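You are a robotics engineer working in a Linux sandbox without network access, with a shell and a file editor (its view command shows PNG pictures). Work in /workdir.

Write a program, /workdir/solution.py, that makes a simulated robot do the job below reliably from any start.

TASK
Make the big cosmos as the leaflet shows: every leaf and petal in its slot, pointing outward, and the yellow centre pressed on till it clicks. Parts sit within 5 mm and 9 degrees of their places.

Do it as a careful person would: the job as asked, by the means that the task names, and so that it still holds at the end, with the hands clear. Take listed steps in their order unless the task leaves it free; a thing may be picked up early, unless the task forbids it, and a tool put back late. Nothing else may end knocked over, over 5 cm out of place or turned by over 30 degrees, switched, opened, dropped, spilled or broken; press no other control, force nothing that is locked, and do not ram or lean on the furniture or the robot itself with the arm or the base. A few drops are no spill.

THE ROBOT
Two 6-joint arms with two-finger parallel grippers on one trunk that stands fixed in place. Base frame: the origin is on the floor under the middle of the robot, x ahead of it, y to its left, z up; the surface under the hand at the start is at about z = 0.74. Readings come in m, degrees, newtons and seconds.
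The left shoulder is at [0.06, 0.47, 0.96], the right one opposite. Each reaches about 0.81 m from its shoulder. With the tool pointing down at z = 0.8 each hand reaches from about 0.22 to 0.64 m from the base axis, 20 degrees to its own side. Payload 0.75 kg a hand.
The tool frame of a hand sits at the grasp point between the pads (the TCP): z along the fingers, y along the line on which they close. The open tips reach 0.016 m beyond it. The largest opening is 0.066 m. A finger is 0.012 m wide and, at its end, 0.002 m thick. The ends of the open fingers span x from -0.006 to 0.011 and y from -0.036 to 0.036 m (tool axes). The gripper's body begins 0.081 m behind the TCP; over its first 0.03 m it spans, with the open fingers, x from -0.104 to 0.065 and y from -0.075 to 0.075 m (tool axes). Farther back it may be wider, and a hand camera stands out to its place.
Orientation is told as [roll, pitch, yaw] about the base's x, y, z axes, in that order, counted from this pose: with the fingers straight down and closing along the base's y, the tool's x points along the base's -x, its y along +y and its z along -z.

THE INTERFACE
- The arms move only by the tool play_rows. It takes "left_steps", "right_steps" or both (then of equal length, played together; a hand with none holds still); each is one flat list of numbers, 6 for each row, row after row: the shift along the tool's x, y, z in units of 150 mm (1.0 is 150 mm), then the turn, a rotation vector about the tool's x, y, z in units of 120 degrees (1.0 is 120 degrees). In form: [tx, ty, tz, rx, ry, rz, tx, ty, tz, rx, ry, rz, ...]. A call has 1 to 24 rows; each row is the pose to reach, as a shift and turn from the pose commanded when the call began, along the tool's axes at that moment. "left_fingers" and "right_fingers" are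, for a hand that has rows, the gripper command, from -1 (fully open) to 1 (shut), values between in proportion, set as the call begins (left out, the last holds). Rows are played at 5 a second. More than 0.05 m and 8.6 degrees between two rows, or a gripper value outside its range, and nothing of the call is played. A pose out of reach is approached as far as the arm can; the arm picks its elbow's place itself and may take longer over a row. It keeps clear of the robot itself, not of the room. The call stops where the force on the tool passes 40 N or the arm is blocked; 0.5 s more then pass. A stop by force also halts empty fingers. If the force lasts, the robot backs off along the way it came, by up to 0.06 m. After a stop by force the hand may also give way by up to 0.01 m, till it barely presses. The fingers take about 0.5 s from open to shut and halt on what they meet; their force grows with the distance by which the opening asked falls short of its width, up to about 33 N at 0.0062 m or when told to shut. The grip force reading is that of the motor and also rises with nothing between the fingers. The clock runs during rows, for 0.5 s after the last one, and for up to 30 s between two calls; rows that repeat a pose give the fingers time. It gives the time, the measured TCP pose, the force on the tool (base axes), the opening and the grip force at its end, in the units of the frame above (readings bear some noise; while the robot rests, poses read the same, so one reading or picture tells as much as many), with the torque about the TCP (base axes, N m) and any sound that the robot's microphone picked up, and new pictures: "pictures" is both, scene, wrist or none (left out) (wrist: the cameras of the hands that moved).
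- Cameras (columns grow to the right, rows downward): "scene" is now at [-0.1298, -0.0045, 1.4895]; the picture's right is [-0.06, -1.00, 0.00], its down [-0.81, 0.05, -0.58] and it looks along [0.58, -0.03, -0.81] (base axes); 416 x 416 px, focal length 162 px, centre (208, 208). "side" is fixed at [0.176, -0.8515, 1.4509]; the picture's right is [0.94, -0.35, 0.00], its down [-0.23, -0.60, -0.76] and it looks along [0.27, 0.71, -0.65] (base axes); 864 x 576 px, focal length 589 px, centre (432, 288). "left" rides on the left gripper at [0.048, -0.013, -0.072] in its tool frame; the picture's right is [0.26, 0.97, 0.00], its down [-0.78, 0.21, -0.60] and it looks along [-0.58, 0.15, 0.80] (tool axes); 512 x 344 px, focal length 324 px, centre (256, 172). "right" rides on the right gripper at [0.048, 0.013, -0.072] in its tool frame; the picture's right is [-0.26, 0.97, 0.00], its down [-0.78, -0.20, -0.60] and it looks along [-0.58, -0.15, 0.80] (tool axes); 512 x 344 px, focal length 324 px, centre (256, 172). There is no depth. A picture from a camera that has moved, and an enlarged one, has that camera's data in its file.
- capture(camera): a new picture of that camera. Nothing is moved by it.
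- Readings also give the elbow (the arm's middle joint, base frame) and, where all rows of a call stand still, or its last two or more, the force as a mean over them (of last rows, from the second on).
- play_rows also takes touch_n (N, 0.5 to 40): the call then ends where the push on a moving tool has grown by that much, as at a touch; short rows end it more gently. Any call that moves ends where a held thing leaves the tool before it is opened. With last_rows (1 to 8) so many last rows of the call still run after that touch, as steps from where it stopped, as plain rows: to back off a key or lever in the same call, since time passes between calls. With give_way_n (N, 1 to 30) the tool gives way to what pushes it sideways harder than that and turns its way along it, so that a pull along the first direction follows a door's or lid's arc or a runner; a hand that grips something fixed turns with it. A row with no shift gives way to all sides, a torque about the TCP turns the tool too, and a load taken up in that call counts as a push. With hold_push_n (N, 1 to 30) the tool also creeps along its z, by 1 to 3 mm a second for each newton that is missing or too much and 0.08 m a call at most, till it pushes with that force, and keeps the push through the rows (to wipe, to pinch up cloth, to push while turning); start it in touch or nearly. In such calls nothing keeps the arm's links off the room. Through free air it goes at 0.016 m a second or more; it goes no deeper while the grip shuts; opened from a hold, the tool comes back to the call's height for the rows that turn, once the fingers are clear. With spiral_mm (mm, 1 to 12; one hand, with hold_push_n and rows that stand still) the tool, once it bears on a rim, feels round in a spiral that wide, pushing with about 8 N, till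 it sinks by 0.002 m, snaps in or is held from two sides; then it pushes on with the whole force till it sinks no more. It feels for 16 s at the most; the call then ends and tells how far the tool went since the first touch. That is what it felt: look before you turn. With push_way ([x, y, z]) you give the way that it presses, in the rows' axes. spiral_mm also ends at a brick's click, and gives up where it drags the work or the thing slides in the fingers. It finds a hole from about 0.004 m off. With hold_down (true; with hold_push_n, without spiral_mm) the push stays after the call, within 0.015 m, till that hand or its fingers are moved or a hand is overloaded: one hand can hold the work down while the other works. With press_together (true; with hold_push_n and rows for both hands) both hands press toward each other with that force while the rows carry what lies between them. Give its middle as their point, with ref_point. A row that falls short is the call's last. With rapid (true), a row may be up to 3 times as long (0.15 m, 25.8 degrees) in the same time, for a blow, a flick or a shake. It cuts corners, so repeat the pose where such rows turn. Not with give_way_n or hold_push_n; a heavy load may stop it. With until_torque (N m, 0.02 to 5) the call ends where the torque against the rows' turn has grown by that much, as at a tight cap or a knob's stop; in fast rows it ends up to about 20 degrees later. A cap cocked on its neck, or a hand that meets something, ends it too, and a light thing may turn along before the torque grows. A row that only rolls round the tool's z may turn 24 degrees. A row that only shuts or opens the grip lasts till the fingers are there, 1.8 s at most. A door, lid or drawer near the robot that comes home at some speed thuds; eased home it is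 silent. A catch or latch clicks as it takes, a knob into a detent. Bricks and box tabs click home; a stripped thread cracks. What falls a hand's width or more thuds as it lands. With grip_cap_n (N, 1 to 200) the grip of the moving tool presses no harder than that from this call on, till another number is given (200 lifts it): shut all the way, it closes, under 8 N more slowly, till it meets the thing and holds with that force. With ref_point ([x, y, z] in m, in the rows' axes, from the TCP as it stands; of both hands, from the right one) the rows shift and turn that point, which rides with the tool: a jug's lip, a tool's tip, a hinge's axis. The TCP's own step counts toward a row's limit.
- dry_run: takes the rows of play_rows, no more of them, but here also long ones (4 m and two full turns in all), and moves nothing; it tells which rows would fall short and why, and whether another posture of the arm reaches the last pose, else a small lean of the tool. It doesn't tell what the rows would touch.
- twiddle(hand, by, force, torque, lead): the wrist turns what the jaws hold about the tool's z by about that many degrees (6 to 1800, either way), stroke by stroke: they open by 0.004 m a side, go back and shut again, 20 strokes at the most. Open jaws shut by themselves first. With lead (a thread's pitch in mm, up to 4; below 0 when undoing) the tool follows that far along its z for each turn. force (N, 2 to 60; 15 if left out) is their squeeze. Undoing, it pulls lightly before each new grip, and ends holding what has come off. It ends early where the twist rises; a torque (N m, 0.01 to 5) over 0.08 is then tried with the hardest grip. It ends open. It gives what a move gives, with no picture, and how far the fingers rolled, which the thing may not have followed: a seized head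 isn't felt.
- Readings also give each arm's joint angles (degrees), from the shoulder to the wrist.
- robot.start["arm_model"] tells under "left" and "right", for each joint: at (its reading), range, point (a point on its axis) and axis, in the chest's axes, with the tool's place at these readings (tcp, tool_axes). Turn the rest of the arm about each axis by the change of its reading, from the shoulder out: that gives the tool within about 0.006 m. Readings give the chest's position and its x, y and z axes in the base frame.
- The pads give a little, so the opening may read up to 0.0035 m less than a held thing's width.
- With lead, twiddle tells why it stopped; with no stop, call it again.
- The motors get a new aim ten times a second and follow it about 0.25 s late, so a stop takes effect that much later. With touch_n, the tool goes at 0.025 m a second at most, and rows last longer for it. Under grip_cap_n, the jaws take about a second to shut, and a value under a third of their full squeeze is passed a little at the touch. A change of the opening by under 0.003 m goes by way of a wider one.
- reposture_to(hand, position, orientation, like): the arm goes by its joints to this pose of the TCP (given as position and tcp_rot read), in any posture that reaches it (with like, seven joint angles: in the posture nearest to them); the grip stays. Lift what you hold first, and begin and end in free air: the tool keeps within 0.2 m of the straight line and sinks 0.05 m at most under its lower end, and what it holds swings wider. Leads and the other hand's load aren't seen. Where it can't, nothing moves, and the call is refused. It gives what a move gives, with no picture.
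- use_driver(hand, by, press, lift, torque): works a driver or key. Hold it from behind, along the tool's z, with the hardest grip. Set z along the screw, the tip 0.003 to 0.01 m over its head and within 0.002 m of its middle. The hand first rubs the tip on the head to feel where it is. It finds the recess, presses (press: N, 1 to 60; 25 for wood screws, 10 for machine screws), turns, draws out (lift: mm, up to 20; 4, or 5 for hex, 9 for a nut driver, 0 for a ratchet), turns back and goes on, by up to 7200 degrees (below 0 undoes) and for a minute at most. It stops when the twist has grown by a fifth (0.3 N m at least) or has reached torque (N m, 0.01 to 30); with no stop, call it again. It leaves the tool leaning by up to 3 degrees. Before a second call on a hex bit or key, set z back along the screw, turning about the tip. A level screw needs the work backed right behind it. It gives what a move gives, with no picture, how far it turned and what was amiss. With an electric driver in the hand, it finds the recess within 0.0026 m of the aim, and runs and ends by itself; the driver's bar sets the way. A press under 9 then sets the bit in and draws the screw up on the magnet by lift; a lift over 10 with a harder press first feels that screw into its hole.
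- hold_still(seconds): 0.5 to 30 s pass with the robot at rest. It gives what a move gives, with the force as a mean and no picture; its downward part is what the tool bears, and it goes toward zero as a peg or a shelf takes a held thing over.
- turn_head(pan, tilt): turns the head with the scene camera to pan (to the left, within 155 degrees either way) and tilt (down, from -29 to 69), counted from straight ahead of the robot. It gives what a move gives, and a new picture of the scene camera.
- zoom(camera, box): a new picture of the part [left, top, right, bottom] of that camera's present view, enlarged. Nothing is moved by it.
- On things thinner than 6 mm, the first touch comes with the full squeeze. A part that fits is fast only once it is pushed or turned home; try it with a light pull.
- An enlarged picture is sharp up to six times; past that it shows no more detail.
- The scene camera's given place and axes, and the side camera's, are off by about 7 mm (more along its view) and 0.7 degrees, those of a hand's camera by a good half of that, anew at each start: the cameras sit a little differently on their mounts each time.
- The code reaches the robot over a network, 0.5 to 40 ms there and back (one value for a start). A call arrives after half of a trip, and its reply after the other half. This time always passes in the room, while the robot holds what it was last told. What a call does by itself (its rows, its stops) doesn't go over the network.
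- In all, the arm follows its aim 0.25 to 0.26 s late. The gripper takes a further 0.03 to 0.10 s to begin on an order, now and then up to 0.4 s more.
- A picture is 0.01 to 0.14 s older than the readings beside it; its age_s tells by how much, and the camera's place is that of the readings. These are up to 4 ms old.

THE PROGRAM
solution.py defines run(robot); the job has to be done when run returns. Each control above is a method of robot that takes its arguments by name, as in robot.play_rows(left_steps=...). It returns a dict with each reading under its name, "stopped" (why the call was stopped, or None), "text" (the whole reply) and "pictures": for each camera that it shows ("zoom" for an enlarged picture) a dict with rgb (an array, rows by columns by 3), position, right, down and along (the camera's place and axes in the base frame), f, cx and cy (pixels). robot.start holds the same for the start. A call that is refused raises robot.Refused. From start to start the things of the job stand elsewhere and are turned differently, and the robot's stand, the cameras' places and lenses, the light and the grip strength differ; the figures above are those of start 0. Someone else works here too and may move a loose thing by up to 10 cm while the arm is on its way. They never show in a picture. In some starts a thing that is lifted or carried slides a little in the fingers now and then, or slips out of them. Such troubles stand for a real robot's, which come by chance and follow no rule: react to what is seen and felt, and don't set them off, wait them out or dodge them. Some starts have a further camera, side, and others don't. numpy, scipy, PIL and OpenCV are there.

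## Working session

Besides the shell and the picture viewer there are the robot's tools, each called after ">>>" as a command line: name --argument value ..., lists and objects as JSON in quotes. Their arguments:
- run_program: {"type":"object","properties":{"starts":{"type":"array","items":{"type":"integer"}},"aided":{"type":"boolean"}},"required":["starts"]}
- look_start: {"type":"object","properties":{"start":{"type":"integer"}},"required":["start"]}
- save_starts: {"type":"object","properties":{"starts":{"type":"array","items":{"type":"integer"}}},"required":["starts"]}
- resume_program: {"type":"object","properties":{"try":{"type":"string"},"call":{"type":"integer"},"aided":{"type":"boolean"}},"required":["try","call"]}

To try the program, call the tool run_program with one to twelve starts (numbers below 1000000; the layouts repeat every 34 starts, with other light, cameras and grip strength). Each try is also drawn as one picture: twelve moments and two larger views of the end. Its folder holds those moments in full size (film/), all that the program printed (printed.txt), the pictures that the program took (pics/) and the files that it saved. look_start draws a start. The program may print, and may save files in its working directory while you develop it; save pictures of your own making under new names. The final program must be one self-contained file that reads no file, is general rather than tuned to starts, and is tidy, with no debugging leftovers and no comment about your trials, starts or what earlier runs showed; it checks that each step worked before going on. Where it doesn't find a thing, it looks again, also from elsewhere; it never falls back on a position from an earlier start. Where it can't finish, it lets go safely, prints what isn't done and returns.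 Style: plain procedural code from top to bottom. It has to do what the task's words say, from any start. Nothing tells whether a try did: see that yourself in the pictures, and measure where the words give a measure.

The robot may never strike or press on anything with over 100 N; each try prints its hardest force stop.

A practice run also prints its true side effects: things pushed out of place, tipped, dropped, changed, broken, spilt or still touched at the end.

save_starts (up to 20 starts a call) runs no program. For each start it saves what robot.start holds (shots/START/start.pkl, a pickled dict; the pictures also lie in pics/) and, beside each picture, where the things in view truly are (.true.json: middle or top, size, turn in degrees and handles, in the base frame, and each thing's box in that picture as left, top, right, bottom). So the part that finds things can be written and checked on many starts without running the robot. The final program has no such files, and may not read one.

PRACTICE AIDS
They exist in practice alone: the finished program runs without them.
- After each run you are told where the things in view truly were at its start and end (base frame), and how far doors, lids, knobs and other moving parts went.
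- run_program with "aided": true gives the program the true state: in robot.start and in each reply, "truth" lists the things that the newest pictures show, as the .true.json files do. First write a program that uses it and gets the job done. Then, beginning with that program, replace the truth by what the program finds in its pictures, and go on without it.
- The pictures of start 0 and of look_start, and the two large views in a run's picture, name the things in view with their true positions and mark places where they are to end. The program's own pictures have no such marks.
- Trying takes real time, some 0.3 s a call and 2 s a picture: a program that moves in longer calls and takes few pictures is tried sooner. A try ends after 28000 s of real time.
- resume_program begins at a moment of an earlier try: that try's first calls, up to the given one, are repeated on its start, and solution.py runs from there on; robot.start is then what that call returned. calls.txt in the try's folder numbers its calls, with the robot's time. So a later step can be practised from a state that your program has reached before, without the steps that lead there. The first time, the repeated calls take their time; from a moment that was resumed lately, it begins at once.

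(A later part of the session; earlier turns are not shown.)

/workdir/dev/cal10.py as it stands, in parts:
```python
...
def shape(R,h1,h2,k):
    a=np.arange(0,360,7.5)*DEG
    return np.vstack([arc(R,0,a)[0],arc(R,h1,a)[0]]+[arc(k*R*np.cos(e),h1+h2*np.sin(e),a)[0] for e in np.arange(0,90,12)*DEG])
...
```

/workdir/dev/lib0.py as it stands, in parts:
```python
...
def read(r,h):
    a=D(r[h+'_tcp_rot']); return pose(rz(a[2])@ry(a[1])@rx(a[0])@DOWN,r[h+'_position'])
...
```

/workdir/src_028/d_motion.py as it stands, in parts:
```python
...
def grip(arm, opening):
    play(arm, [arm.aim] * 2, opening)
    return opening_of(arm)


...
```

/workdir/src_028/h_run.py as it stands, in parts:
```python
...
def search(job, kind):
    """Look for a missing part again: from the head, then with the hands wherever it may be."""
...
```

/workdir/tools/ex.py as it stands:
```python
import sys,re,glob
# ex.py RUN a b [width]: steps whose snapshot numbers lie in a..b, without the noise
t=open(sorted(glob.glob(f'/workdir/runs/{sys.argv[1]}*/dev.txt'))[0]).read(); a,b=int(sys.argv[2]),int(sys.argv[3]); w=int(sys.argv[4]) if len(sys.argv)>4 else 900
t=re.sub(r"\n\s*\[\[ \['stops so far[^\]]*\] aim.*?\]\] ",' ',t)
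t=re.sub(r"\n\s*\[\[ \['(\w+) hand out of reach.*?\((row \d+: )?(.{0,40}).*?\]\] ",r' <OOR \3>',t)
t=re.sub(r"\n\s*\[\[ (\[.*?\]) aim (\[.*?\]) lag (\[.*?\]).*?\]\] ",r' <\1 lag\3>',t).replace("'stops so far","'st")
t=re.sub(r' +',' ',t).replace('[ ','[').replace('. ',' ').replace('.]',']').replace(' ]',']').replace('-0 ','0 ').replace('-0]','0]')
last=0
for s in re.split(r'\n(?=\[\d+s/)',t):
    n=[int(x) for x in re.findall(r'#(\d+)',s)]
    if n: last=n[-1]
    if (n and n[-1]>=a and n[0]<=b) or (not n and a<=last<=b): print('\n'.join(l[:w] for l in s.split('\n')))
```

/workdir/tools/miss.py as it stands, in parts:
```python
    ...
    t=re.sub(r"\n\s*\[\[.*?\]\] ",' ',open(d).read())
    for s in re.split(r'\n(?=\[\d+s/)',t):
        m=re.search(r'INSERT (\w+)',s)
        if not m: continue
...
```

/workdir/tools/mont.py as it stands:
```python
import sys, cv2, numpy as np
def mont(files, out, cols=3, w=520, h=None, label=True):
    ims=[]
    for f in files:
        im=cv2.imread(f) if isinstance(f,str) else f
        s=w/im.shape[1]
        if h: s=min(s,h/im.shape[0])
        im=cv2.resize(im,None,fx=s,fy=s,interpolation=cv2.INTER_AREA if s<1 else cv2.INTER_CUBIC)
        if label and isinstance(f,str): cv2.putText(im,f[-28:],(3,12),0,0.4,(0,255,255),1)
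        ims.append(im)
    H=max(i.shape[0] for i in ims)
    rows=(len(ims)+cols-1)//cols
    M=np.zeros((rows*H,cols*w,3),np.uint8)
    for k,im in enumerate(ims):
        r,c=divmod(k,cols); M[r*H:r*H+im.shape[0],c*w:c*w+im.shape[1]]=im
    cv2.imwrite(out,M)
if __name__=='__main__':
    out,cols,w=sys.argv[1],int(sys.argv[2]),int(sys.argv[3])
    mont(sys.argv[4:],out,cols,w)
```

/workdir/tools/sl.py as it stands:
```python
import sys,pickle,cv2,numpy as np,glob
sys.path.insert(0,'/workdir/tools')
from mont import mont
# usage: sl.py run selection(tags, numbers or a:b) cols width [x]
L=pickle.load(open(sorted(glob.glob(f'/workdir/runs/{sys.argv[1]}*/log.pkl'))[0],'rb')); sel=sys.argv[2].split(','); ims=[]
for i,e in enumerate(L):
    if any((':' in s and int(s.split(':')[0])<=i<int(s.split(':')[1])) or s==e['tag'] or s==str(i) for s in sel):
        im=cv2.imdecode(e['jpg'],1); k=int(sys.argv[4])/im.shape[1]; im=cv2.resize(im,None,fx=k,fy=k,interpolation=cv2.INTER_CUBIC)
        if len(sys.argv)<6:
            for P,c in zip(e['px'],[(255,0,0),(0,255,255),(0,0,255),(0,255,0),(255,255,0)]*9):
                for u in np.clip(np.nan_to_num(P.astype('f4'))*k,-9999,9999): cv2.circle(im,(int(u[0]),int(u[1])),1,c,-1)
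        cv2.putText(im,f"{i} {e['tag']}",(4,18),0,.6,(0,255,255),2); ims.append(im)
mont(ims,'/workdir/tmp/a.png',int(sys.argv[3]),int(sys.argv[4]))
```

View /workdir/tmp/a.png

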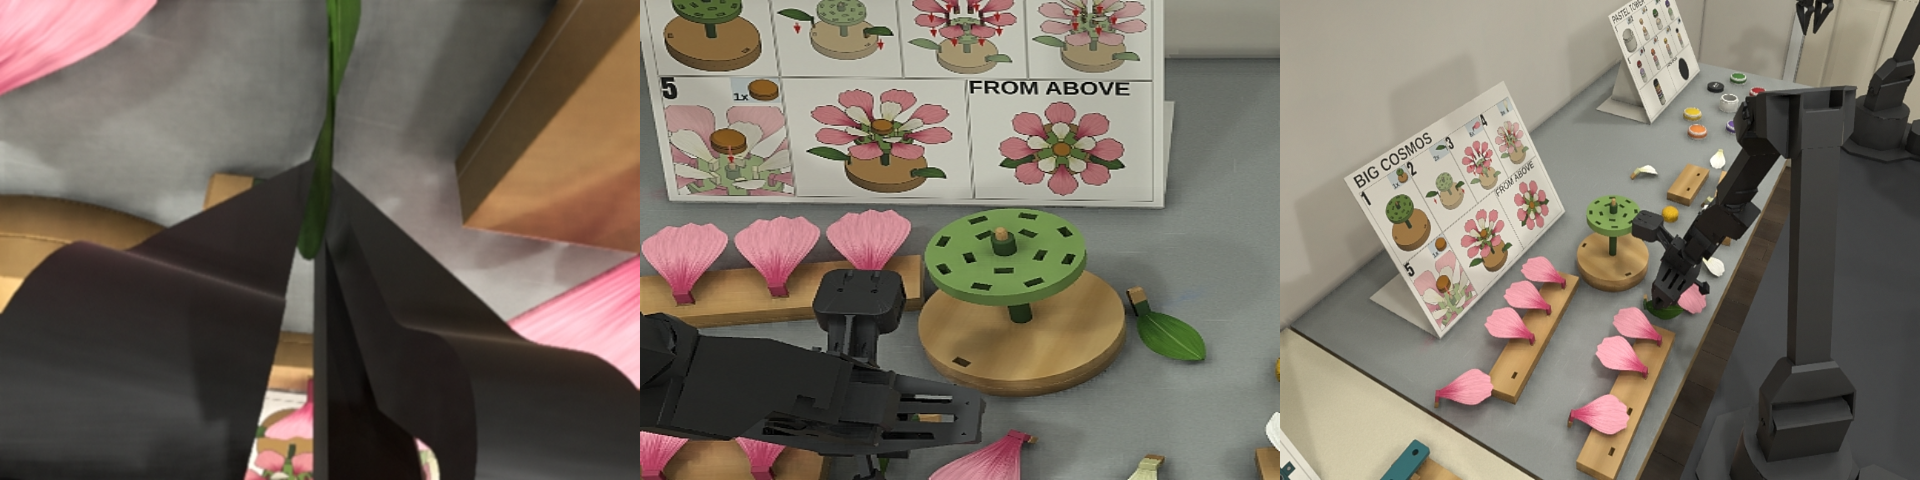

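```bash
cd /workdir; cat > tools/pushes.py <<'EOF'
import sys,re,glob,collections
# pushes.py kind RUNPREFIX..: per insert, outcome of each push
kind=sys.argv[1]; tot=collections.Counter()
for pre in sys.argv[2:]:
  for f in sorted(glob.glob(f'/workdir/runs/{pre}*/dev.txt')):
    t=open(f).read()
    for s in re.split(r'\n(?=\[\d+s/)',t):
        if f'INSERT {kind}' not in s.split('\n')[0]: continue
        P=re.findall(r'PUSH from (\[.*?\]).*?sunk (\[.*?\]) (\d+)x(.*?)=> (True|False) (\[.*?\])',s,re.S)
        w=re.search(r'INSERT \w+ (\d) w([\d.]+)',s)
        key=''.join(p[4][0] for p in P); tot[key]+=1
        if key!='T' or kind=='leaf':
            c=lambda x:re.sub(r' +',' ',x).replace('[ ','[').replace(' ]',']')
            print(f.split('/')[-2][:3]+'_'+f.split('start')[1][:-8],w[1],w[2],' | '.join(f"{c(p[1])}{p[2]}x {p[4][0]}{c(p[5])}" for p in P))
print(tot)
EOF
python tools/pushes.py leaf 027 028; python tools/pushes.py large 027 028 | tail -1; python tools/pushes.py small 027 028 | tail -1
```

```text
027_11 0 0.512 [2.7 -0.5 -3.5]3x T[1. -0.5 -12.4]
027_11 1 0.547 [1.2 0.1 -3.5]5x T[1.2 -2.2 -12.6]
027_12 0 0.565 [1.2 -1.2 -3.7]2x T[1. -1.3 -13.2]
027_12 1 0.517 [2.5 0.3 -3.2]1x T[0.7 0.4 -13.2]
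027_13 0 0.580 [1.8 0.4 -5.7]2x T[0.2 -0.4 -13.4]
027_13 1 0.526 [1.6 -0.3 -2.]4x T[1. 0.5 -13.2]
027_14 1 0.526 [2.4 0.4 -4.5]2x T[0.1 -0.9 -12.9]
027_14 0 0.536 [2. -0.7 -3.7]2x T[0.9 0.4 -12.2]
027_15 0 0.564 [2.9 -0.4 -1.6]7x T[1.4 -0. -13.3]
027_15 1 0.562 [3.1 0.1 -2.1]7x T[1.7 -0.8 -12.7]
027_3 0 0.535 [1.7 -0.5 -6.4]7x T[-0.1 0.5 -14.]
027_3 1 0.536 [2.1 0.2 -3.1]2x T[0.9 0.2 -13.6]
027_4 0 0.561 [1.7 -0.4 -3.1]7x T[1.2 -0. -13.2]
027_4 1 0.402 [2.1 0.1 -3.8]5x T[0.4 -0.1 -13.5]
027_6 1 0.538 [3.3 -0.8 -4.]7x T[-0.3 -0.1 -13.8]
027_6 0 0.467 [2.2 0. -3.8]1x T[1.1 -0.7 -13.]
027_7 1 0.549 [2. 0. -5.2]3x T[-0.4 -0.2 -13.3]
027_7 0 0.539 [2.5 -1. -4.6]3x T[0.8 0.5 -13.]
028_34 0 0.548 [2.2 -0.2 -4.1]1x T[1.2 0.4 -13.4]
028_34 1 0.541 [1.8 0.1 -4.]3x T[0.6 -0.4 -13.6]
028_35 1 0.560 [2. -0.8 -3.7]7x T[0.9 0.2 -13.2]
028_35 0 0.510 [3.2 -0.7 -2.1]4x F[-0.5 -1.5 -0.]
028_35 0 0.506 [2.3 -0.4 -2.2]7x F[-1. -1.2 -0.1]
028_35 0 0.504 [1.9 0.3 -4.9]7x T[0.9 -0.5 -13.5]
028_36 0 0.565 [0.8 -0.1 0.2]1x T[-1.3 0.5 -14.]
028_36 1 0.551 [1. 0. -1.]1x T[0.4 0. -13.1]
028_38 0 0.547 [3.2 -0.6 -3.2]1x T[1.5 -0. -13.4]
028_38 1 0.409 [2. 0.3 -2.8]3x T[0.1 -0.2 -13.4]
028_39 1 0.573 [1.4 -0.7 -0.7]1x F[0.9 -0.6 -1.4] | [1.2 0.1 0.4]2x F[-1.9 -0.8 -0.] | [-0.6 -0.2 1.7]1x F[-2.5 -1.2 1.4] | [3.8 0.4 -4.9]2x T[-0.1 -0.4 -12.8]
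028_39 0 0.571 [2.1 -0.3 -4.5]1x T[0.2 0.6 -13.5]
028_40 1 0.539 [1.9 -0.7 -0.9]0x T[0.1 -0.5 -12.8]
028_40 0 0.399 [3.9 -0.8 -1.5]1x F[0.1 -0.9 1.5] | [1.5 0.2 0.9]7x F[-7.5 0. 3.5]
028_40 0 0.484 [2.7 -1.1 -0.3]6x F[-1.7 -2.4 2.5] | [3.7 -1.5 1.2]4x F[-1.3 -2. 4.4]
028_40 0 0.491 [3.4 -2.6 0.1]2x F[-2.3 -4.8 3.4]
028_40 0 0.483 [3.2 -0.1 0.]6x F[-3.6 -4. 2.8] | [5.5 -2.1 0.7]5x F[0.8 -2.2 4.5]
028_40 0 0.490 [2. -2.5 1.3]3x F[-2.7 -4.5 3.]
028_40 0 0.479 [2.3 0.4 -2.5]3x T[1.3 -0.8 -12.2]
028_42 0 0.551 [2.4 -0.4 -2.5]5x T[0.7 0.1 -13.7]
028_42 1 0.534 [1.4 0.9 -2.9]2x T[1. -1.1 -13.4]
028_50 0 0.547 [2.3 0. -3.1]1x T[1.1 -1. -13.1]
028_50 1 0.540 [1.8 -1.6 0.7]1x F[-0.1 -2.6 0.8] | [1.2 -1.7 1.6]1x F[0.1 -1.6 1.5] | [3.1 -1.2 -3.1]6x F[-1.5 -1.3 0.6]
028_50 1 0.539 [1.3 -0.2 -1.]2x T[1.1 -1.6 -13.7]
028_51 1 0.561 [2. -0. -4.]7x T[0.5 -0.1 -13.8]
028_51 0 0.528 [1.8 -0.3 -5.]0x T[-1.6 -0.4 -14.]
028_52 1 0.534 [1.6 0.2 -3.3]6x T[0.8 1. -13.6]
028_52 0 0.489 [2.6 -0.9 -3.4]5x T[2.2 0.2 -13.4]
Counter({'T': 37, 'F': 4, 'FF': 3, 'FFFT': 1, 'FFF': 1})
Counter({'T': 122, '': 27, 'FT': 8, 'FFT': 7, 'FFFT': 3, 'F': 2, 'FFFFFFFT': 1, 'FFFFFFT': 1})
Counter({'T': 53, 'FT': 9, 'FFT': 4, 'FF': 2, 'FFFT': 1, '': 1, 'FFFFT': 1})
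```

```bash
cd /workdir; cat > tools/leafp.py <<'EOF'
import sys,re,glob,collections
for pre in sys.argv[1:]:
  for f in sorted(glob.glob(f'/workdir/runs/{pre}*/dev.txt')):
    t=open(f).read(); arm=''
    for s in re.split(r'\n(?=\[\d+s/)',t):
        m=re.search(r'TAKE (\w+)',s)
        if m: arm=m[1][0]
        if 'INSERT leaf' not in s.split('\n')[0]: continue
        for p in re.findall(r'PUSH from (\[.*?\]).*?sunk (\[.*?\]) (\d+)x(.*?)=> (True|False) (\[.*?\])',s,re.S):
            c=lambda x:re.sub(r' +',' ',x).replace('[ ','[').replace(' ]',']')
            sw=[x.split()[-1] for x in re.findall(r' d \[(.*?)\]',p[3])]
            print(f.split('/')[-2][:3]+'_'+f.split('start')[1][:-8],arm,c(p[1]),p[4][0],' '.join(sw),end=' ; ')
    print()
EOF
python tools/leafp.py 026 027 028
```

```text
026_1 r [2.9 -0. -3.8] T -0.6 0.1 -0.2 ; 026_1 l [3.1 -1.6 1.1] F -0.3 -2.6 ; 026_1 l [0.9 1.3 -1.5] T -0. 0. -1.9 ; 
026_10 r [1.6 -0.6 -3.6] T -0.1 0. -3.2 ; 026_10 l [2.2 -0.2 -3.5] T -0. -0.3 -0.1 ; 


026_8 r [1.4 0.4 -1.9] T 0.1 0.1 -0.1 ; 026_8 r [1.8 0.6 -3.2] T -0. -0. -2.4 ; 
026_9 r [2.5 -1.7 -5.4] T -1.2 -0.5 -0.7 ; 026_9 r [-0.1 -1.1 2.] F -0.6 -3.4 ; 026_9 r [-1.7 -1.9 2.8] F -0.3 -3.7 ; 026_9 r [6. 1.6 -11.] T -1.8 -3.4 0. ; 
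027_11 r [2.7 -0.5 -3.5] T -0.4 -0.7 -2.8 ; 027_11 r [1.2 0.1 -3.5] T -0. 0. -2. ; 
027_12 r [1.2 -1.2 -3.7] T -0.2 -1. -3.1 ; 027_12 r [2.5 0.3 -3.2] T -0.8 -0. -5.2 ; 
027_13 r [1.8 0.4 -5.7] T -0.4 -0.2 -5.3 ; 027_13 r [1.6 -0.3 -2.] T 0. -0.1 -4.9 ; 
027_14 r [2.4 0.4 -4.5] T -0.6 -0. -0.1 ; 027_14 r [2. -0.7 -3.7] T -0. -0. -1.9 ; 
027_15 r [2.9 -0.4 -1.6] T -0.4 -0. -0.3 ; 027_15 r [3.1 0.1 -2.1] T -0.1 -0. -0.9 ; 
027_3 r [1.7 -0.5 -6.4] T -0.4 -0.1 -0.1 ; 027_3 r [2.1 0.2 -3.1] T -0.1 -0.1 -0.3 ; 
027_4 r [1.7 -0.4 -3.1] T -0. -0.1 -0.8 ; 027_4 l [2.1 0.1 -3.8] T -0.4 -0.1 -0.1 ; 
027_6 r [3.3 -0.8 -4.] T -1.7 -0.5 -0.8 ; 027_6 l [2.2 0. -3.8] T -0. 0.1 -4.4 ; 
027_7 r [2. 0. -5.2] T -0.1 0. -0.9 ; 027_7 r [2.5 -1. -4.6] T -0. 0. -2.3 ; 
028_34 r [2.2 -0.2 -4.1] T -0.4 -0.1 -0. ; 028_34 r [1.8 0.1 -4.] T 0. -0. -0.2 ; 
028_35 r [2. -0.8 -3.7] T -0. -0.6 -5.3 ; 028_35 l [3.2 -0.7 -2.1] F -4. -10.5 ; 028_35 l [2.3 -0.4 -2.2] F -3.7 -6.9 ; 028_35 l [1.9 0.3 -4.9] T -0.2 -0. -3.5 ; 
028_36 r [0.8 -0.1 0.2] T 0. -0.9 -0.5 ; 028_36 r [1. 0. -1.] T -0. -0. -0.1 ; 
028_38 r [3.2 -0.6 -3.2] T -1.4 -0.2 -1.8 ; 028_38 l [2. 0.3 -2.8] T -0.1 -0. -0.7 ; 
028_39 r [1.4 -0.7 -0.7] F -0. 0.1 ; 028_39 r [1.2 0.1 0.4] F -0.6 -2.8 ; 028_39 r [-0.6 -0.2 1.7] F -0. -0.1 ; 028_39 r [3.8 0.4 -4.9] T -1.1 0.9 -0.7 ; 028_39 r [2.1 -0.3 -4.5] T -1.6 -0.2 -1.5 ; 
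028_40 r [1.9 -0.7 -0.9] T -0.2 -0.3 -0. ; 028_40 l [3.9 -0.8 -1.5] F -4.9 ; 028_40 l [1.5 0.2 0.9] F -3.9 -10.6 ; 028_40 l [2.7 -1.1 -0.3] F -3.3 -8.7 ; 028_40 l [3.7 -1.5 1.2] F -3.7 -9.5 ; 028_40 l [3.4 -2.6 0.1] F -3.8 -9.6 ; 028_40 l [3.2 -0.1 0.] F -2.7 -9.5 ; 028_40 l [5.5 -2.1 0.7] F -6.1 ; 028_40 l [2. -2.5 1.3] F -2.6 -10.3 ; 028_40 l [2.3 0.4 -2.5] T 0. -0. -2.2 ; 
028_42 l [2.4 -0.4 -2.5] T -1.1 -1.2 -3.3 ; 028_42 r [1.4 0.9 -2.9] T -0.1 0. -3.4 ; 
028_50 r [2.3 0. -3.1] T -0.1 -0. -2.6 ; 028_50 r [1.8 -1.6 0.7] F -0.7 -6.3 ; 028_50 r [1.2 -1.7 1.6] F -0.6 -6.7 ; 028_50 r [3.1 -1.2 -3.1] F -6. ; 028_50 r [1.3 -0.2 -1.] T -0.1 -2.3 -2.7 ; 
028_51 r [2. -0. -4.] T -0.7 -0.1 -0.4 ; 028_51 r [1.8 -0.3 -5.] T -1.1 -1.2 -2.2 ; 
028_52 l [1.6 0.2 -3.3] T -0. -0. 0. ; 028_52 l [2.6 -0.9 -3.4] T -0.2 -0.1 -3.2 ; 
```

```bash
cd /workdir; python tools/ex.py 028_start51 28 150 330 | grep -v SURVEY | sed -E 's/held #[0-9]+ [0-9.]+ d \[[^]]*\]//g; s/stand #[0-9]+ [0-9.]+ \[[^]]*\]//g; s/\{[^}]*\}//' | cut -c1-260
```

```text
[406s/215] TAKE right leaf [647 -86] up[-59 6 80] grip0 -0[-5.5 0 18] askew38 cost3.16 w0.581 see #27 [0.97] [-6 6 -4 2 4 0] fol #28 0.82 [-4 5 -3 0 1 0] fol #29 0.87 [0 0 -1 0 0 0] fol #30 0.84 [0 0 0 -1 0 0] at [0.7 -0.9 0.6] shut0.0 
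 !! the fingers missed the leaf part [0.97]  #31
[471s/254] TAKE right leaf [627 -152] up[-49 64 58] grip45 -111f[32.9 3.4 43.7] askew0 cost3.29 w0.563 see #33 [0.92] [2 -4 3 -1 0 -1] fol #34 0.82 [-13 7 -8 0 2 0] fol #35 0.84 [2 2 -3 1 2 1] fol #36 0.8 [1 0 -1 0 1 1] at [-0.4 -0.7 -0.9] shut2.4 held #37 0.9
[505s/287] SET DOWN risk1.0 [450 -200 762] 180
[576s/309] TAKE right leaf [432 -144] up[30 95 -5] grip45 -111f[32.9 3.4 43.7] askew0 cost3.37 w0.570 see #39 [0.88] [16 -14 21 52 42 4] @163
[595s/327] TAKE right leaf [423 -133] up[-54 61 57] grip8 -34[-1.5 0 20] askew0 cost1.03 w0.440 see #40 [0.79] [16 -4 4 -3 4 -1] 
 !! the leaf part was lost from sight [0.79]  #41
[639s/354] TAKE right leaf [433 -144] up[31 94 -5] grip45 -111f[32.9 3.4 43.7] askew0 cost3.81 w0.572 see #43 [0.87] [22 -11 -10 -18 -62 11] @178
[653s/371] TAKE right leaf [415 -133] up[38 28 -87] grip25 170f[-0.4 0 15.1] askew0 cost5.51 w0.551 see #44 [0.84] [11 -11 -7 2 -1 5] fol #45 0.51 [4 -3 -2 -6 14 -5] fol #46 0.73 [-2 0 -2 0 1 0] @185
[680s/388] TAKE right leaf [420 -132] up[51 45 -72] grip29 120f[-2.6 0 10.9] askew0 cost5.83 w0.435 see #47 [0.89] [7 -9 -5 0 0 0] fol #48 0.74 [-4 2 -1 1 0 0] fol #49 0.74 [-1 1 0 0 0 0] 
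 !! something is in the right hand's way [0.89]  #50at [-3.3 -0.5 -2.9] 
[741s/415] SEARCH leaf 
 glance [383 -175 764] #53 [0.86]
[826s/447] TAKE right leaf [426 -142] up[-34 55 75] grip4 -14[-2.4 0 20] askew0 cost1.93 w0.410 see #55 [0.83] [8 4 8 9 1 -1] 
 !! the leaf part was lost from sight [0.83]  #56
[893s/487] SEARCH leaf 
 glance [384 -178 763] #59 [0.92]
[959s/518] TAKE right leaf [427 -144] up[-39 61 68] grip6 -24[-2 0 20] askew0 cost2.46 w0.431 see #61 [0.81] [9 7 8 10 8 -1] 
 !! the leaf part was lost from sight [0.81]  #62
[1012s/558] SEARCH leaf 
[1043s/558] TAKE right leaf [424 -137] up[46 40 -78] grip41 180f[0 -1 9] askew0 cost7.11 w0.516 see #65 [0.78] [14 4 12 4 -4 -1] fol #66 0.72 [0 5 11 -3 6 -1] fol #67 0.75 [0 -2 -1 -1 0 0] fol #68 0.75 [0 -1 -1 0 0 0] at [0.5 0.1 -1.1] shut5.0 held #69 0.86 -1
[1080s/606] SET DOWN risk3.2 [450 -200 762] 180
[1140s/636] TAKE right leaf [471 -106] up[-37 85 34] grip8 -34[-1.5 0 20] askew20 cost1.85 w0.439 see #71 [0.8] [30 -10 -9 24 68 2] @289
[1157s/658] TAKE right leaf [465 -103] up[-68 -22 68] grip54 5f[33 0 37] askew0 cost0.36 w0.399 see #72 [0.79] [14 -6 -4 4 4 1] 
 !! the leaf part was lost from sight [0.79]  #73
[1189s/681] TAKE right leaf [473 -107] up[-34 86 36] grip8 -34[-1.5 0 20] askew20 cost2.21 w0.448 see #75 [0.86] [29 -8 -15 22 70 -2] @305
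[1204s/699] TAKE right leaf [466 -105] up[-61 -23 75] grip55 12f[33 0 37] askew0 cost0.57 w0.394 see #76 [0.8] [13 -5 -6 8 -1 1] 
 !! the leaf part was lost from sight [0.8]  #77
[1239s/721] TAKE right leaf [473 -107] up[-35 86 36] grip8 -34[-1.5 0 20] askew20 cost2.57 w0.446 see #79 [0.86] [30 -8 -14 22 68 -1] @321
[1254s/738] TAKE right leaf [465 -104] up[-64 -21 73] grip54 5f[33 0 37] askew0 cost1.34 w0.403 see #80 [0.82] [14 -5 -5 6 3 1] 
 !! the leaf part was lost from sight [0.82]  #81
[1292s/761] TAKE right leaf [471 -106] up[-37 85 35] grip8 -34[-1.5 0 20] askew20 cost2.94 w0.440 see #83 [0.85] [30 -9 -11 22 69 0] @337
[1308s/782] TAKE right leaf [465 -104] up[-65 -22 72] grip55 12f[33 0 37] askew0 cost1.78 w0.390 see #84 [0.77] [13 -6 -4 6 0 -1] 
 !! the leaf part was lost from sight [0.77]  #85
[1361s/805] TAKE right leaf [472 -106] up[-35 86 35] grip8 -34[-1.5 0 20] askew20 cost3.29 w0.445 see #87 [0.77] [30 -5 -45 -45 -123 -3] @353
[1377s/827] TAKE right leaf [465 -104] up[65 -17 -73] grip29 120f[-2.6 0 10.9] askew0 cost6.39 w0.462 see #88 [0.91] [9 -3 -21 3 -6 0] fol #89 0.88 [1 5 5 -5 0 1] fol #90 0.91 [2 0 1 0 0 0] at [0.1 -0.1 0.4] shut10.9 held #91 0.75 121f[-2.9 0.8 11.4] d [0.1 0.
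[1406s/857] SET DOWN risk3.9 <[] lag[-0.1 2.3 -0.2 -0.5 -0.6 1]>[450 -200 762] 180
[1464s/880] TAKE right leaf [492 -186] up[31 22 -92] grip21 -140f[1.6 0 16.9] askew25 cost3.90 w0.479 see #93 [1.04] [-11 -10 -1 13 0 8] @384
[1482s/898] TAKE right leaf [492 -200] up[34 1 -93] grip22 -165[0.6 0 16.3] askew0 cost4.67 w0.402 see #94 [0.89] [-1 -2 -4 4 -11 -1] fol #95 0.56 [3 20 -4 0 2 1] 
 !! the leaf part was lost from sight [0.89]  #96
[1539s/933] SEARCH leaf 
 glance [557 -194 743] #99 [1.02]
[1601s/963] TAKE right leaf [487 -198] up[39 2 -91] grip24 170[-0.4 0 15.1] askew0 cost5.70 w0.472 see #101 [0.92] [10 7 9 2 -3 0] fol #102 0.74 [-1 -1 0 2 4 -1] fol #103 0.66 [-2 0 -3 1 0 -1] 
 !! something is in the right hand's way [0.92]  #104at [-5.1 -2.4 -7.9] 
[1656s/1004] SEARCH leaf 
[1684s/1004] TAKE right leaf [502 -188] up[44 5 -89] grip23 -165f[0.6 0 16.3] askew0 cost5.60 w0.434 see #107 [1.0] [-16 -3 1 3 1 0] fol #108 0.14 [8 10 14 2 3 0] fol #109 0.9 [0 -2 -2 0 0 0] fol #110 0.92 [0 0 0 0 0 0] at [-0.3 -0.8 -0.2] shut11.6 held #111 0
[1715s/1048] SET DOWN risk3.1 [350 -225 762] -30
[1767s/1073] TAKE right leaf [446 -214] up[31 -5 -94] grip21 -140f[1.6 0 16.9] askew25 cost3.77 w0.569 see #113 [0.83] [-4 -8 2 0 0 2] fol #114 0.53 [-9 -4 -8 3 3 1] fol #115 0.63 [-3 1 0 0 0 1] fol #116 0.66 [-1 0 0 0 0 1] at [-0.1 -0.2 -0.3] shut12.6 held #1
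[1806s/1109] SET DOWN risk1.0 [425 -175 762] 150
[1849s/1131] TAKE right leaf [429 -154] up[47 -87 9] grip44 -111f[32.9 -3.4 43.7] askew12 cost3.52 w0.495 see #119 [0.46] [2 -21 -12 -4 -12 -27] @498
[1862s/1148] TAKE right leaf [419 -177] up[40 -90 -10] grip34 -0[0 1 9] askew12 cost2.20 w0.339 see #120 [0.47] [22 -2 -5 -5 1 -1] fol #121 0.36 [1 7 3 -16 13 7] @503
[1880s/1162] TAKE right leaf [422 -175] up[2 -99 9] grip34 -0[0 1 9] askew0 cost2.76 w0.391 see #122 [] [17 0 2 -7 -3 -6] fol #123 0.62 [3 -2 -2 -3 -2 3] fol #124 0.75 [0 1 -1 1 1 1] at [-0.4 0.2 -0.2] shut5.2 held #125 0.6 8f[-0.5 5.3 8.9] d [2.5 -0.9 -3.9 1.
[1903s/1180] SET DOWN risk2.2 [600 -275 742] -120
[1942s/1206] SEARCH leaf 
 glance [669 -2 750] #128 [0.59, 0.45]
 glance [551 82 766] #129 []
 glance [579 88 750] #130 []
 glance [489 -2 750] #131 []
 glance [579 -92 750] #132 []
 glance [380 100 740] #133 []
 glance [380 300 740] #134 []
 glance [380 500 740] #135 []
 glance [380 -100 740] #136 []
 glance [380 -300 740] #137 []
 glance [380 -500 740] #138 []
 glance [560 100 740] #139 []
 glance [560 300 740] #140 []
 glance [560 500 740] #141 []
 glance [560 -100 740] #142 []
 glance [560 -300 740] #143 [0.97]
[2116s/1361] TAKE right leaf [599 -287] up[-40 -68 60] grip4 -14[-2.4 0 20] askew25 cost1.93 w0.577 see #145 [1.01] [1 4 0 1 -1 0] fol #146 0.94 [-3 0 -5 0 0 0] fol #147 0.93 [0 0 1 0 0 0] at [1 0.1 1.7] shut0.0 
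 !! the fingers missed the leaf part [1.01]  #148
[2158s/1394] SEARCH leaf 
 glance [669 -2 750] #151 [0.55, -0.02]
 glance [562 45 763] #152 []
 glance [579 88 750] #153 []
 glance [489 -2 750] #154 []
 glance [579 -92 750] #155 []
 glance [380 100 740] #156 []
 glance [380 300 740] #157 []
 glance [380 500 740] #158 []
 glance [380 -100 740] #159 []
 glance [380 -300 740] #160 []
 glance [380 -500 740] #161 []
 glance [560 100 740] #162 [0.56, 0.38]
 glance [734 -45 765] #163 []
 glance [560 300 740] #164 []
 glance [560 500 740] #165 []
 glance [560 -100 740] #166 []
 glance [560 -300 740] #167 [0.96]
```

```bash
cd /workdir; cat > tools/picks.py <<'EOF'
import sys,re,glob,collections
tab=collections.defaultdict(collections.Counter); rows=[]
for pre in sys.argv[1:]:
  for f in sorted(glob.glob(f'/workdir/runs/{pre}*/dev.txt')):
    for s in re.split(r'\n(?=\[\d+s/)',open(f).read()):
        m=re.search(r'TAKE (\w+) (\w+) \[(.*?)\] up\[(.*?)\] grip(\d+) (\S+?)\[.*?askew(\d+) cost([\d.]+) w([\d.]+)',s)
        if not m: continue
        up=[int(x) for x in m[4].split()]; a=int(m[7]); gi=int(m[5])
        how='centre' if m[2]=='centre' else 'fallen' if abs(up[1])>25 or up[2]<40 else 'normal'
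        e=re.search(r'!! (.*?) (\[|None)',s)
        out=('ok' if 'shut' in s else 'replan') if not e else re.sub(r'the |large |small |leaf |centre |left |right |part ','',e[1])[:22]
        g='collar' if gi<30 or how=='centre' else 'tab' if gi<42 else 'rim' if gi<54 else 'width'
        tab[how,g,'0' if a<5 else '<16' if a<16 else '<27' if a<27 else '27+'][out]+=1
        if how!='fallen' and out not in('ok','replan'): rows.append((f.split('/')[-2][:3]+'_'+f.split('start')[1][:-8],m[2],m[3],up,m[6],a,m[9],out,re.findall(r'#(\d+)',s)[-1:],re.findall(r'at (\[.*?\])',s)[-1:]))
for k in sorted(tab): print(k,dict(tab[k]))
for r in rows: print(*r)
EOF
python tools/picks.py 026 027 028
```

```text
('centre', 'collar', '0') {'ok': 19}
('fallen', 'collar', '0') {'ok': 29, "wrist can't turn that ": 1, 'is not where it was se': 3, 'was lost from sight': 16, 'replan': 6, "something is in hand's": 4}
('fallen', 'collar', '27+') {"something is in hand's": 4, 'ok': 4, 'fingers missed part': 1}
('fallen', 'collar', '<16') {'replan': 2, 'ok': 6, "something is in hand's": 1, 'was lost from sight': 3}
('fallen', 'collar', '<27') {'ok': 5, 'is not in hand as it s': 1, 'replan': 6, 'fingers missed part': 1}
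('fallen', 'rim', '0') {'replan': 5, 'ok': 2}
('fallen', 'rim', '27+') {'replan': 1}
('fallen', 'rim', '<16') {'replan': 1}
('fallen', 'rim', '<27') {'ok': 1, 'replan': 3}
('fallen', 'tab', '0') {'replan': 1, 'ok': 2}
('fallen', 'tab', '27+') {'replan': 1}
('fallen', 'tab', '<16') {'replan': 1}
('normal', 'collar', '0') {'ok': 385, 'replan': 21, 'was lost from sight': 4, "something is in hand's": 2, 'is not where it was se': 1, 'stand is not where it ': 1}
('normal', 'collar', '27+') {'ok': 7, 'replan': 3, 'was lost from sight': 3, 'is not where it was se': 1, "something is in hand's": 4, 'arm was stopped: stopp': 1, 'fingers missed part': 2}
('normal', 'collar', '<16') {'ok': 28, 'replan': 7, 'was lost from sight': 6}
('normal', 'collar', '<27') {'ok': 21, 'was lost from sight': 5, 'replan': 13}
('normal', 'rim', '<27') {'is not where it was se': 1}
('normal', 'width', '0') {'ok': 59, 'replan': 2, 'arm was stopped: stopp': 1, "something is in hand's": 1, 'was lost from sight': 4}
('normal', 'width', '<16') {'ok': 2, "something is in hand's": 2, 'replan': 1}
026_2 leaf 705. 209. [-77, 9, 62] -95 12 0.563 was lost from sight ['130'] []
026_2 leaf 713. 210. [-84, 20, 49] -95 0 0.590 was lost from sight ['136'] []
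026_2 leaf 704. 208. [-76, 4, 63] -95 12 0.561 was lost from sight ['140'] []
026_2 leaf 701. 205. [-76, 3, 63] -78 23 0.591 was lost from sight ['144'] []
026_2 leaf 701. 205. [-78, 10, 61] -95f 25 0.572 was lost from sight ['148'] []
026_2 leaf 694. 169. [-83, -3, 55] -95 10 0.584 was lost from sight ['153'] []
026_2 leaf 694. 165. [-83, -3, 54] -95 10 0.588 was lost from sight ['161'] []
026_2 leaf 693. 170. [-82, 0, 56] -115 12 0.541 was lost from sight ['171'] []
026_2 leaf 691. 164. [-83, -1, 55] -78 32 0.589 was lost from sight ['176'] []
026_5 small  652. -687. [-69, -18, 69] -62 20 0.575 was lost from sight ['150'] []
026_5 small  651. -707. [17, 1, 98] 61 23 0.521 is not where it was se ['152'] []
026_5 small 717. 219. [-78, -6, 61] -62 30 0.584 was lost from sight ['162'] []
026_5 small 774. 369. [-11, 13, 98] -48 48 0.579 was lost from sight ['182'] []
026_5 small  654. -777. [-65, 7, 74] -48f 30 0.580 is not where it was se ['193'] []
026_5 small 408. 575. [-86, -21, 44] -24 0 0.498 was lost from sight ['196'] []
026_8 small  419. -289. [-51, -1, 85] -48f 0 0.394 something is in hand's ['225'] []
026_9 small 624. 615. [-84, 15, 51] -78 0 0.557 is not where it was se ['277'] []
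027_12 small 613. -51. [-71, 0, 69] -62f 32 0.585 something is in hand's ['68'] []
027_12 small 613. -51. [-71, 0, 69] -62f 32 0.585 something is in hand's ['73'] []
027_12 small 614. -51. [-71, 0, 69] -62f 32 0.585 something is in hand's ['78'] []
027_13 leaf  738. -277. [-51, 3, 85] -14 30 0.584 arm was stopped: stopp ['34'] []
027_13 large 358.  -0. [-45, 0, 89] -78 16 0.425 was lost from sight ['71'] []
027_13 large 353.  -1. [-30, 6, 95] -62 0 0.435 was lost from sight ['75'] []
027_15 large 464.  56. [-44, 0, 89] -34 0 0.574 something is in hand's ['67'] []
027_3 large 373.  26. [-44, 0, 89] -34 39 0.473 fingers missed part ['54'] ['[ 0.2 -0.5 -0. ]']
027_3 small  596. -103. [-73, 1, 67] -78 10 0.565 was lost from sight ['212'] []
027_3 small  596. -103. [-73, 2, 67] -95 25 0.520 was lost from sight ['217'] []
028_38 leaf  472. -218. [-58, 0, 81] -14 0 0.567 stand is not where it  ['1'] []
028_40 leaf 667. -90. [-54, 1, 84] -14 30 0.586 something is in hand's ['30'] ['[2.1 1.7 5.6]']
028_40 leaf 336. 187. [-13, -7, 98] -14 0 0.371 was lost from sight ['97'] []
028_40 leaf 457. 437. [-52, -1, 85] 5f 0 0.451 arm was stopped: stopp ['162'] ['[ -2.8   8.8 -10.3]']
028_40 leaf 457. 437. [-53, -2, 84] 12f 10 0.441 something is in hand's ['168'] ['[-3.3  2.  -5.7]']
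028_40 leaf 455. 438. [-56, 0, 82] 20f 0 0.482 something is in hand's ['177'] ['[ -5.9   1.  -10.9]']
028_40 leaf 457. 437. [-52, -2, 84] 12f 10 0.441 something is in hand's ['183'] ['[-3.2  1.7 -5.4]']
028_51 leaf 647. -86. [-59, 6, 80] -0 38 0.581 fingers missed part ['31'] ['[ 0.7 -0.9  0.6]']
028_51 leaf  465. -103. [-68, -22, 68] 5f 0 0.399 was lost from sight ['73'] []
028_51 leaf  466. -105. [-61, -23, 75] 12f 0 0.394 was lost from sight ['77'] []
028_51 leaf  465. -104. [-64, -21, 73] 5f 0 0.403 was lost from sight ['81'] []
028_51 leaf  465. -104. [-65, -22, 72] 12f 0 0.390 was lost from sight ['85'] []
```

```bash
cd /workdir; python tools/sl.py 028_start51 127,143 2 900; cp tmp/a.png tmp/b.png; python tools/sl.py 028_start40 158:163,166:169 3 500; python - <<'EOF'
import cv2,numpy as np
a,b=cv2.imread('/workdir/tmp/a.png'),cv2.imread('/workdir/tmp/b.png')
w=max(a.shape[1],b.shape[1]); p=lambda i:np.pad(i,((0,0),(0,w-i.shape[1]),(0,0)))
cv2.imwrite('/workdir/tmp/a.png',np.vstack([p(b[:480]),p(a)]))
EOF
python tools/ex.py 028_start40 150 168 420 | grep -v "^ PUSH" | sed -E 's/held #[0-9]+ [0-9.]+ d \[[^]]*\]//g; s/stand #[0-9]+ [0-9.]+ \[[^]]*\]//g; s/\{[^}]*\}//'
```

```text
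[2001s/1253] TAKE left leaf [432 198] up[35 -2 -93] grip23 -165f[0.6 0 16.3] askew0 cost4.72 w0.518 see #146 [0.85] [1 -7 2 6 0 -2] fol #147 0.93 [-3 8 -5 -4 1 2] fol #148 0.43 [0 1 0 0 0 0] fol #149 0.87 [-1 0 -1 0 0 0] at [-1.1 0.5 -0.7] shut11.2 held #150 0.69 -165f[-0.6 -0.5 16.3] d [-0.8 -1.1 -0.7 -0.3] @616
[2034s/1288] SET DOWN risk3.1 [350 150 742] 30
[2079s/1310] SURVEY #151 stand [441 42] 114 le0.98 la0.96 la0.96 la0.96 la0.95 la0.94 la0.94 la0.94 la0.93 sm1.00 sm1.00 sm0.98 sm0.93 sm0.93 ce0.99 @630
[2081s/1310] TAKE left leaf [460 190] up[33 0 -94] grip23 -165f[0.6 0 16.3] askew0 cost5.11 w0.580 see #152 [0.78] [2 -7 8 4 -3 -1] fol #153 0.97 [0 5 -7 -3 5 1] fol #154 0.93 [-1 2 -2 0 0 1] fol #155 0.81 [-2 -1 -1 1 0 0] at [2.9 -0.7 2.1] shut11.2 held #156 0.71 -162f[0 0.2 19.5] d [-3.1 0 0.7 2.2] @647
[2119s/1348] SET DOWN risk2.7 <['heard: thud'] lag[0.1 -0.3 0.1 0.3 -0.2 0.4]>[450 375 742] -90
[2165s/1374] SURVEY #157 stand [441 42] 114 le0.96 la0.96 la0.96 la0.95 la0.94 la0.94 la0.94 la0.93 la0.89 sm1.00 sm0.99 sm0.98 sm0.93 sm0.93 ce0.76 @661
[2168s/1374] TAKE left leaf [457 437] up[-52 -1 85] grip54 5f[33 0 37] askew0 cost0.46 w0.451 see #158 [0.88] [2 -1 -3 -5 3 5] fol #159 0.92 [8 -3 10 8 -3 -3] fol #160 0.91 [2 -2 2 0 0 0] fol #161 0.94 [-1 0 0 0 0 0] 
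 !! the left arm was stopped: stopped in row 1 (left hand): the force on the tool passed its limit at 41 N (the readings are from after the stop); the commanded pose is now the measured one [0.88]  #162at [-2.8 8.8 -10.3] 
[2217s/1409] SURVEY #163 stand [441 42] 114 le0.96 la0.97 la0.96 la0.96 la0.95 la0.95 la0.95 la0.92 la0.86 sm1.00 sm1.00 sm1.00 sm0.93 sm0.93 ce0.99 @681
[2219s/1409] TAKE left leaf [457 437] up[-53 -2 84] grip55 12f[33 0 37] askew10 cost0.85 w0.441 see #164 [0.86] [-3 1 -2 1 -1 2] fol #165 0.9 [9 -6 7 1 0 0] fol #166 0.91 [1 0 0 0 0 0] fol #167 0.94 [-1 0 0 0 0 0] 
 !! something is in the left hand's way [0.86]  #168at [-3.3 2 -5.7] 
```

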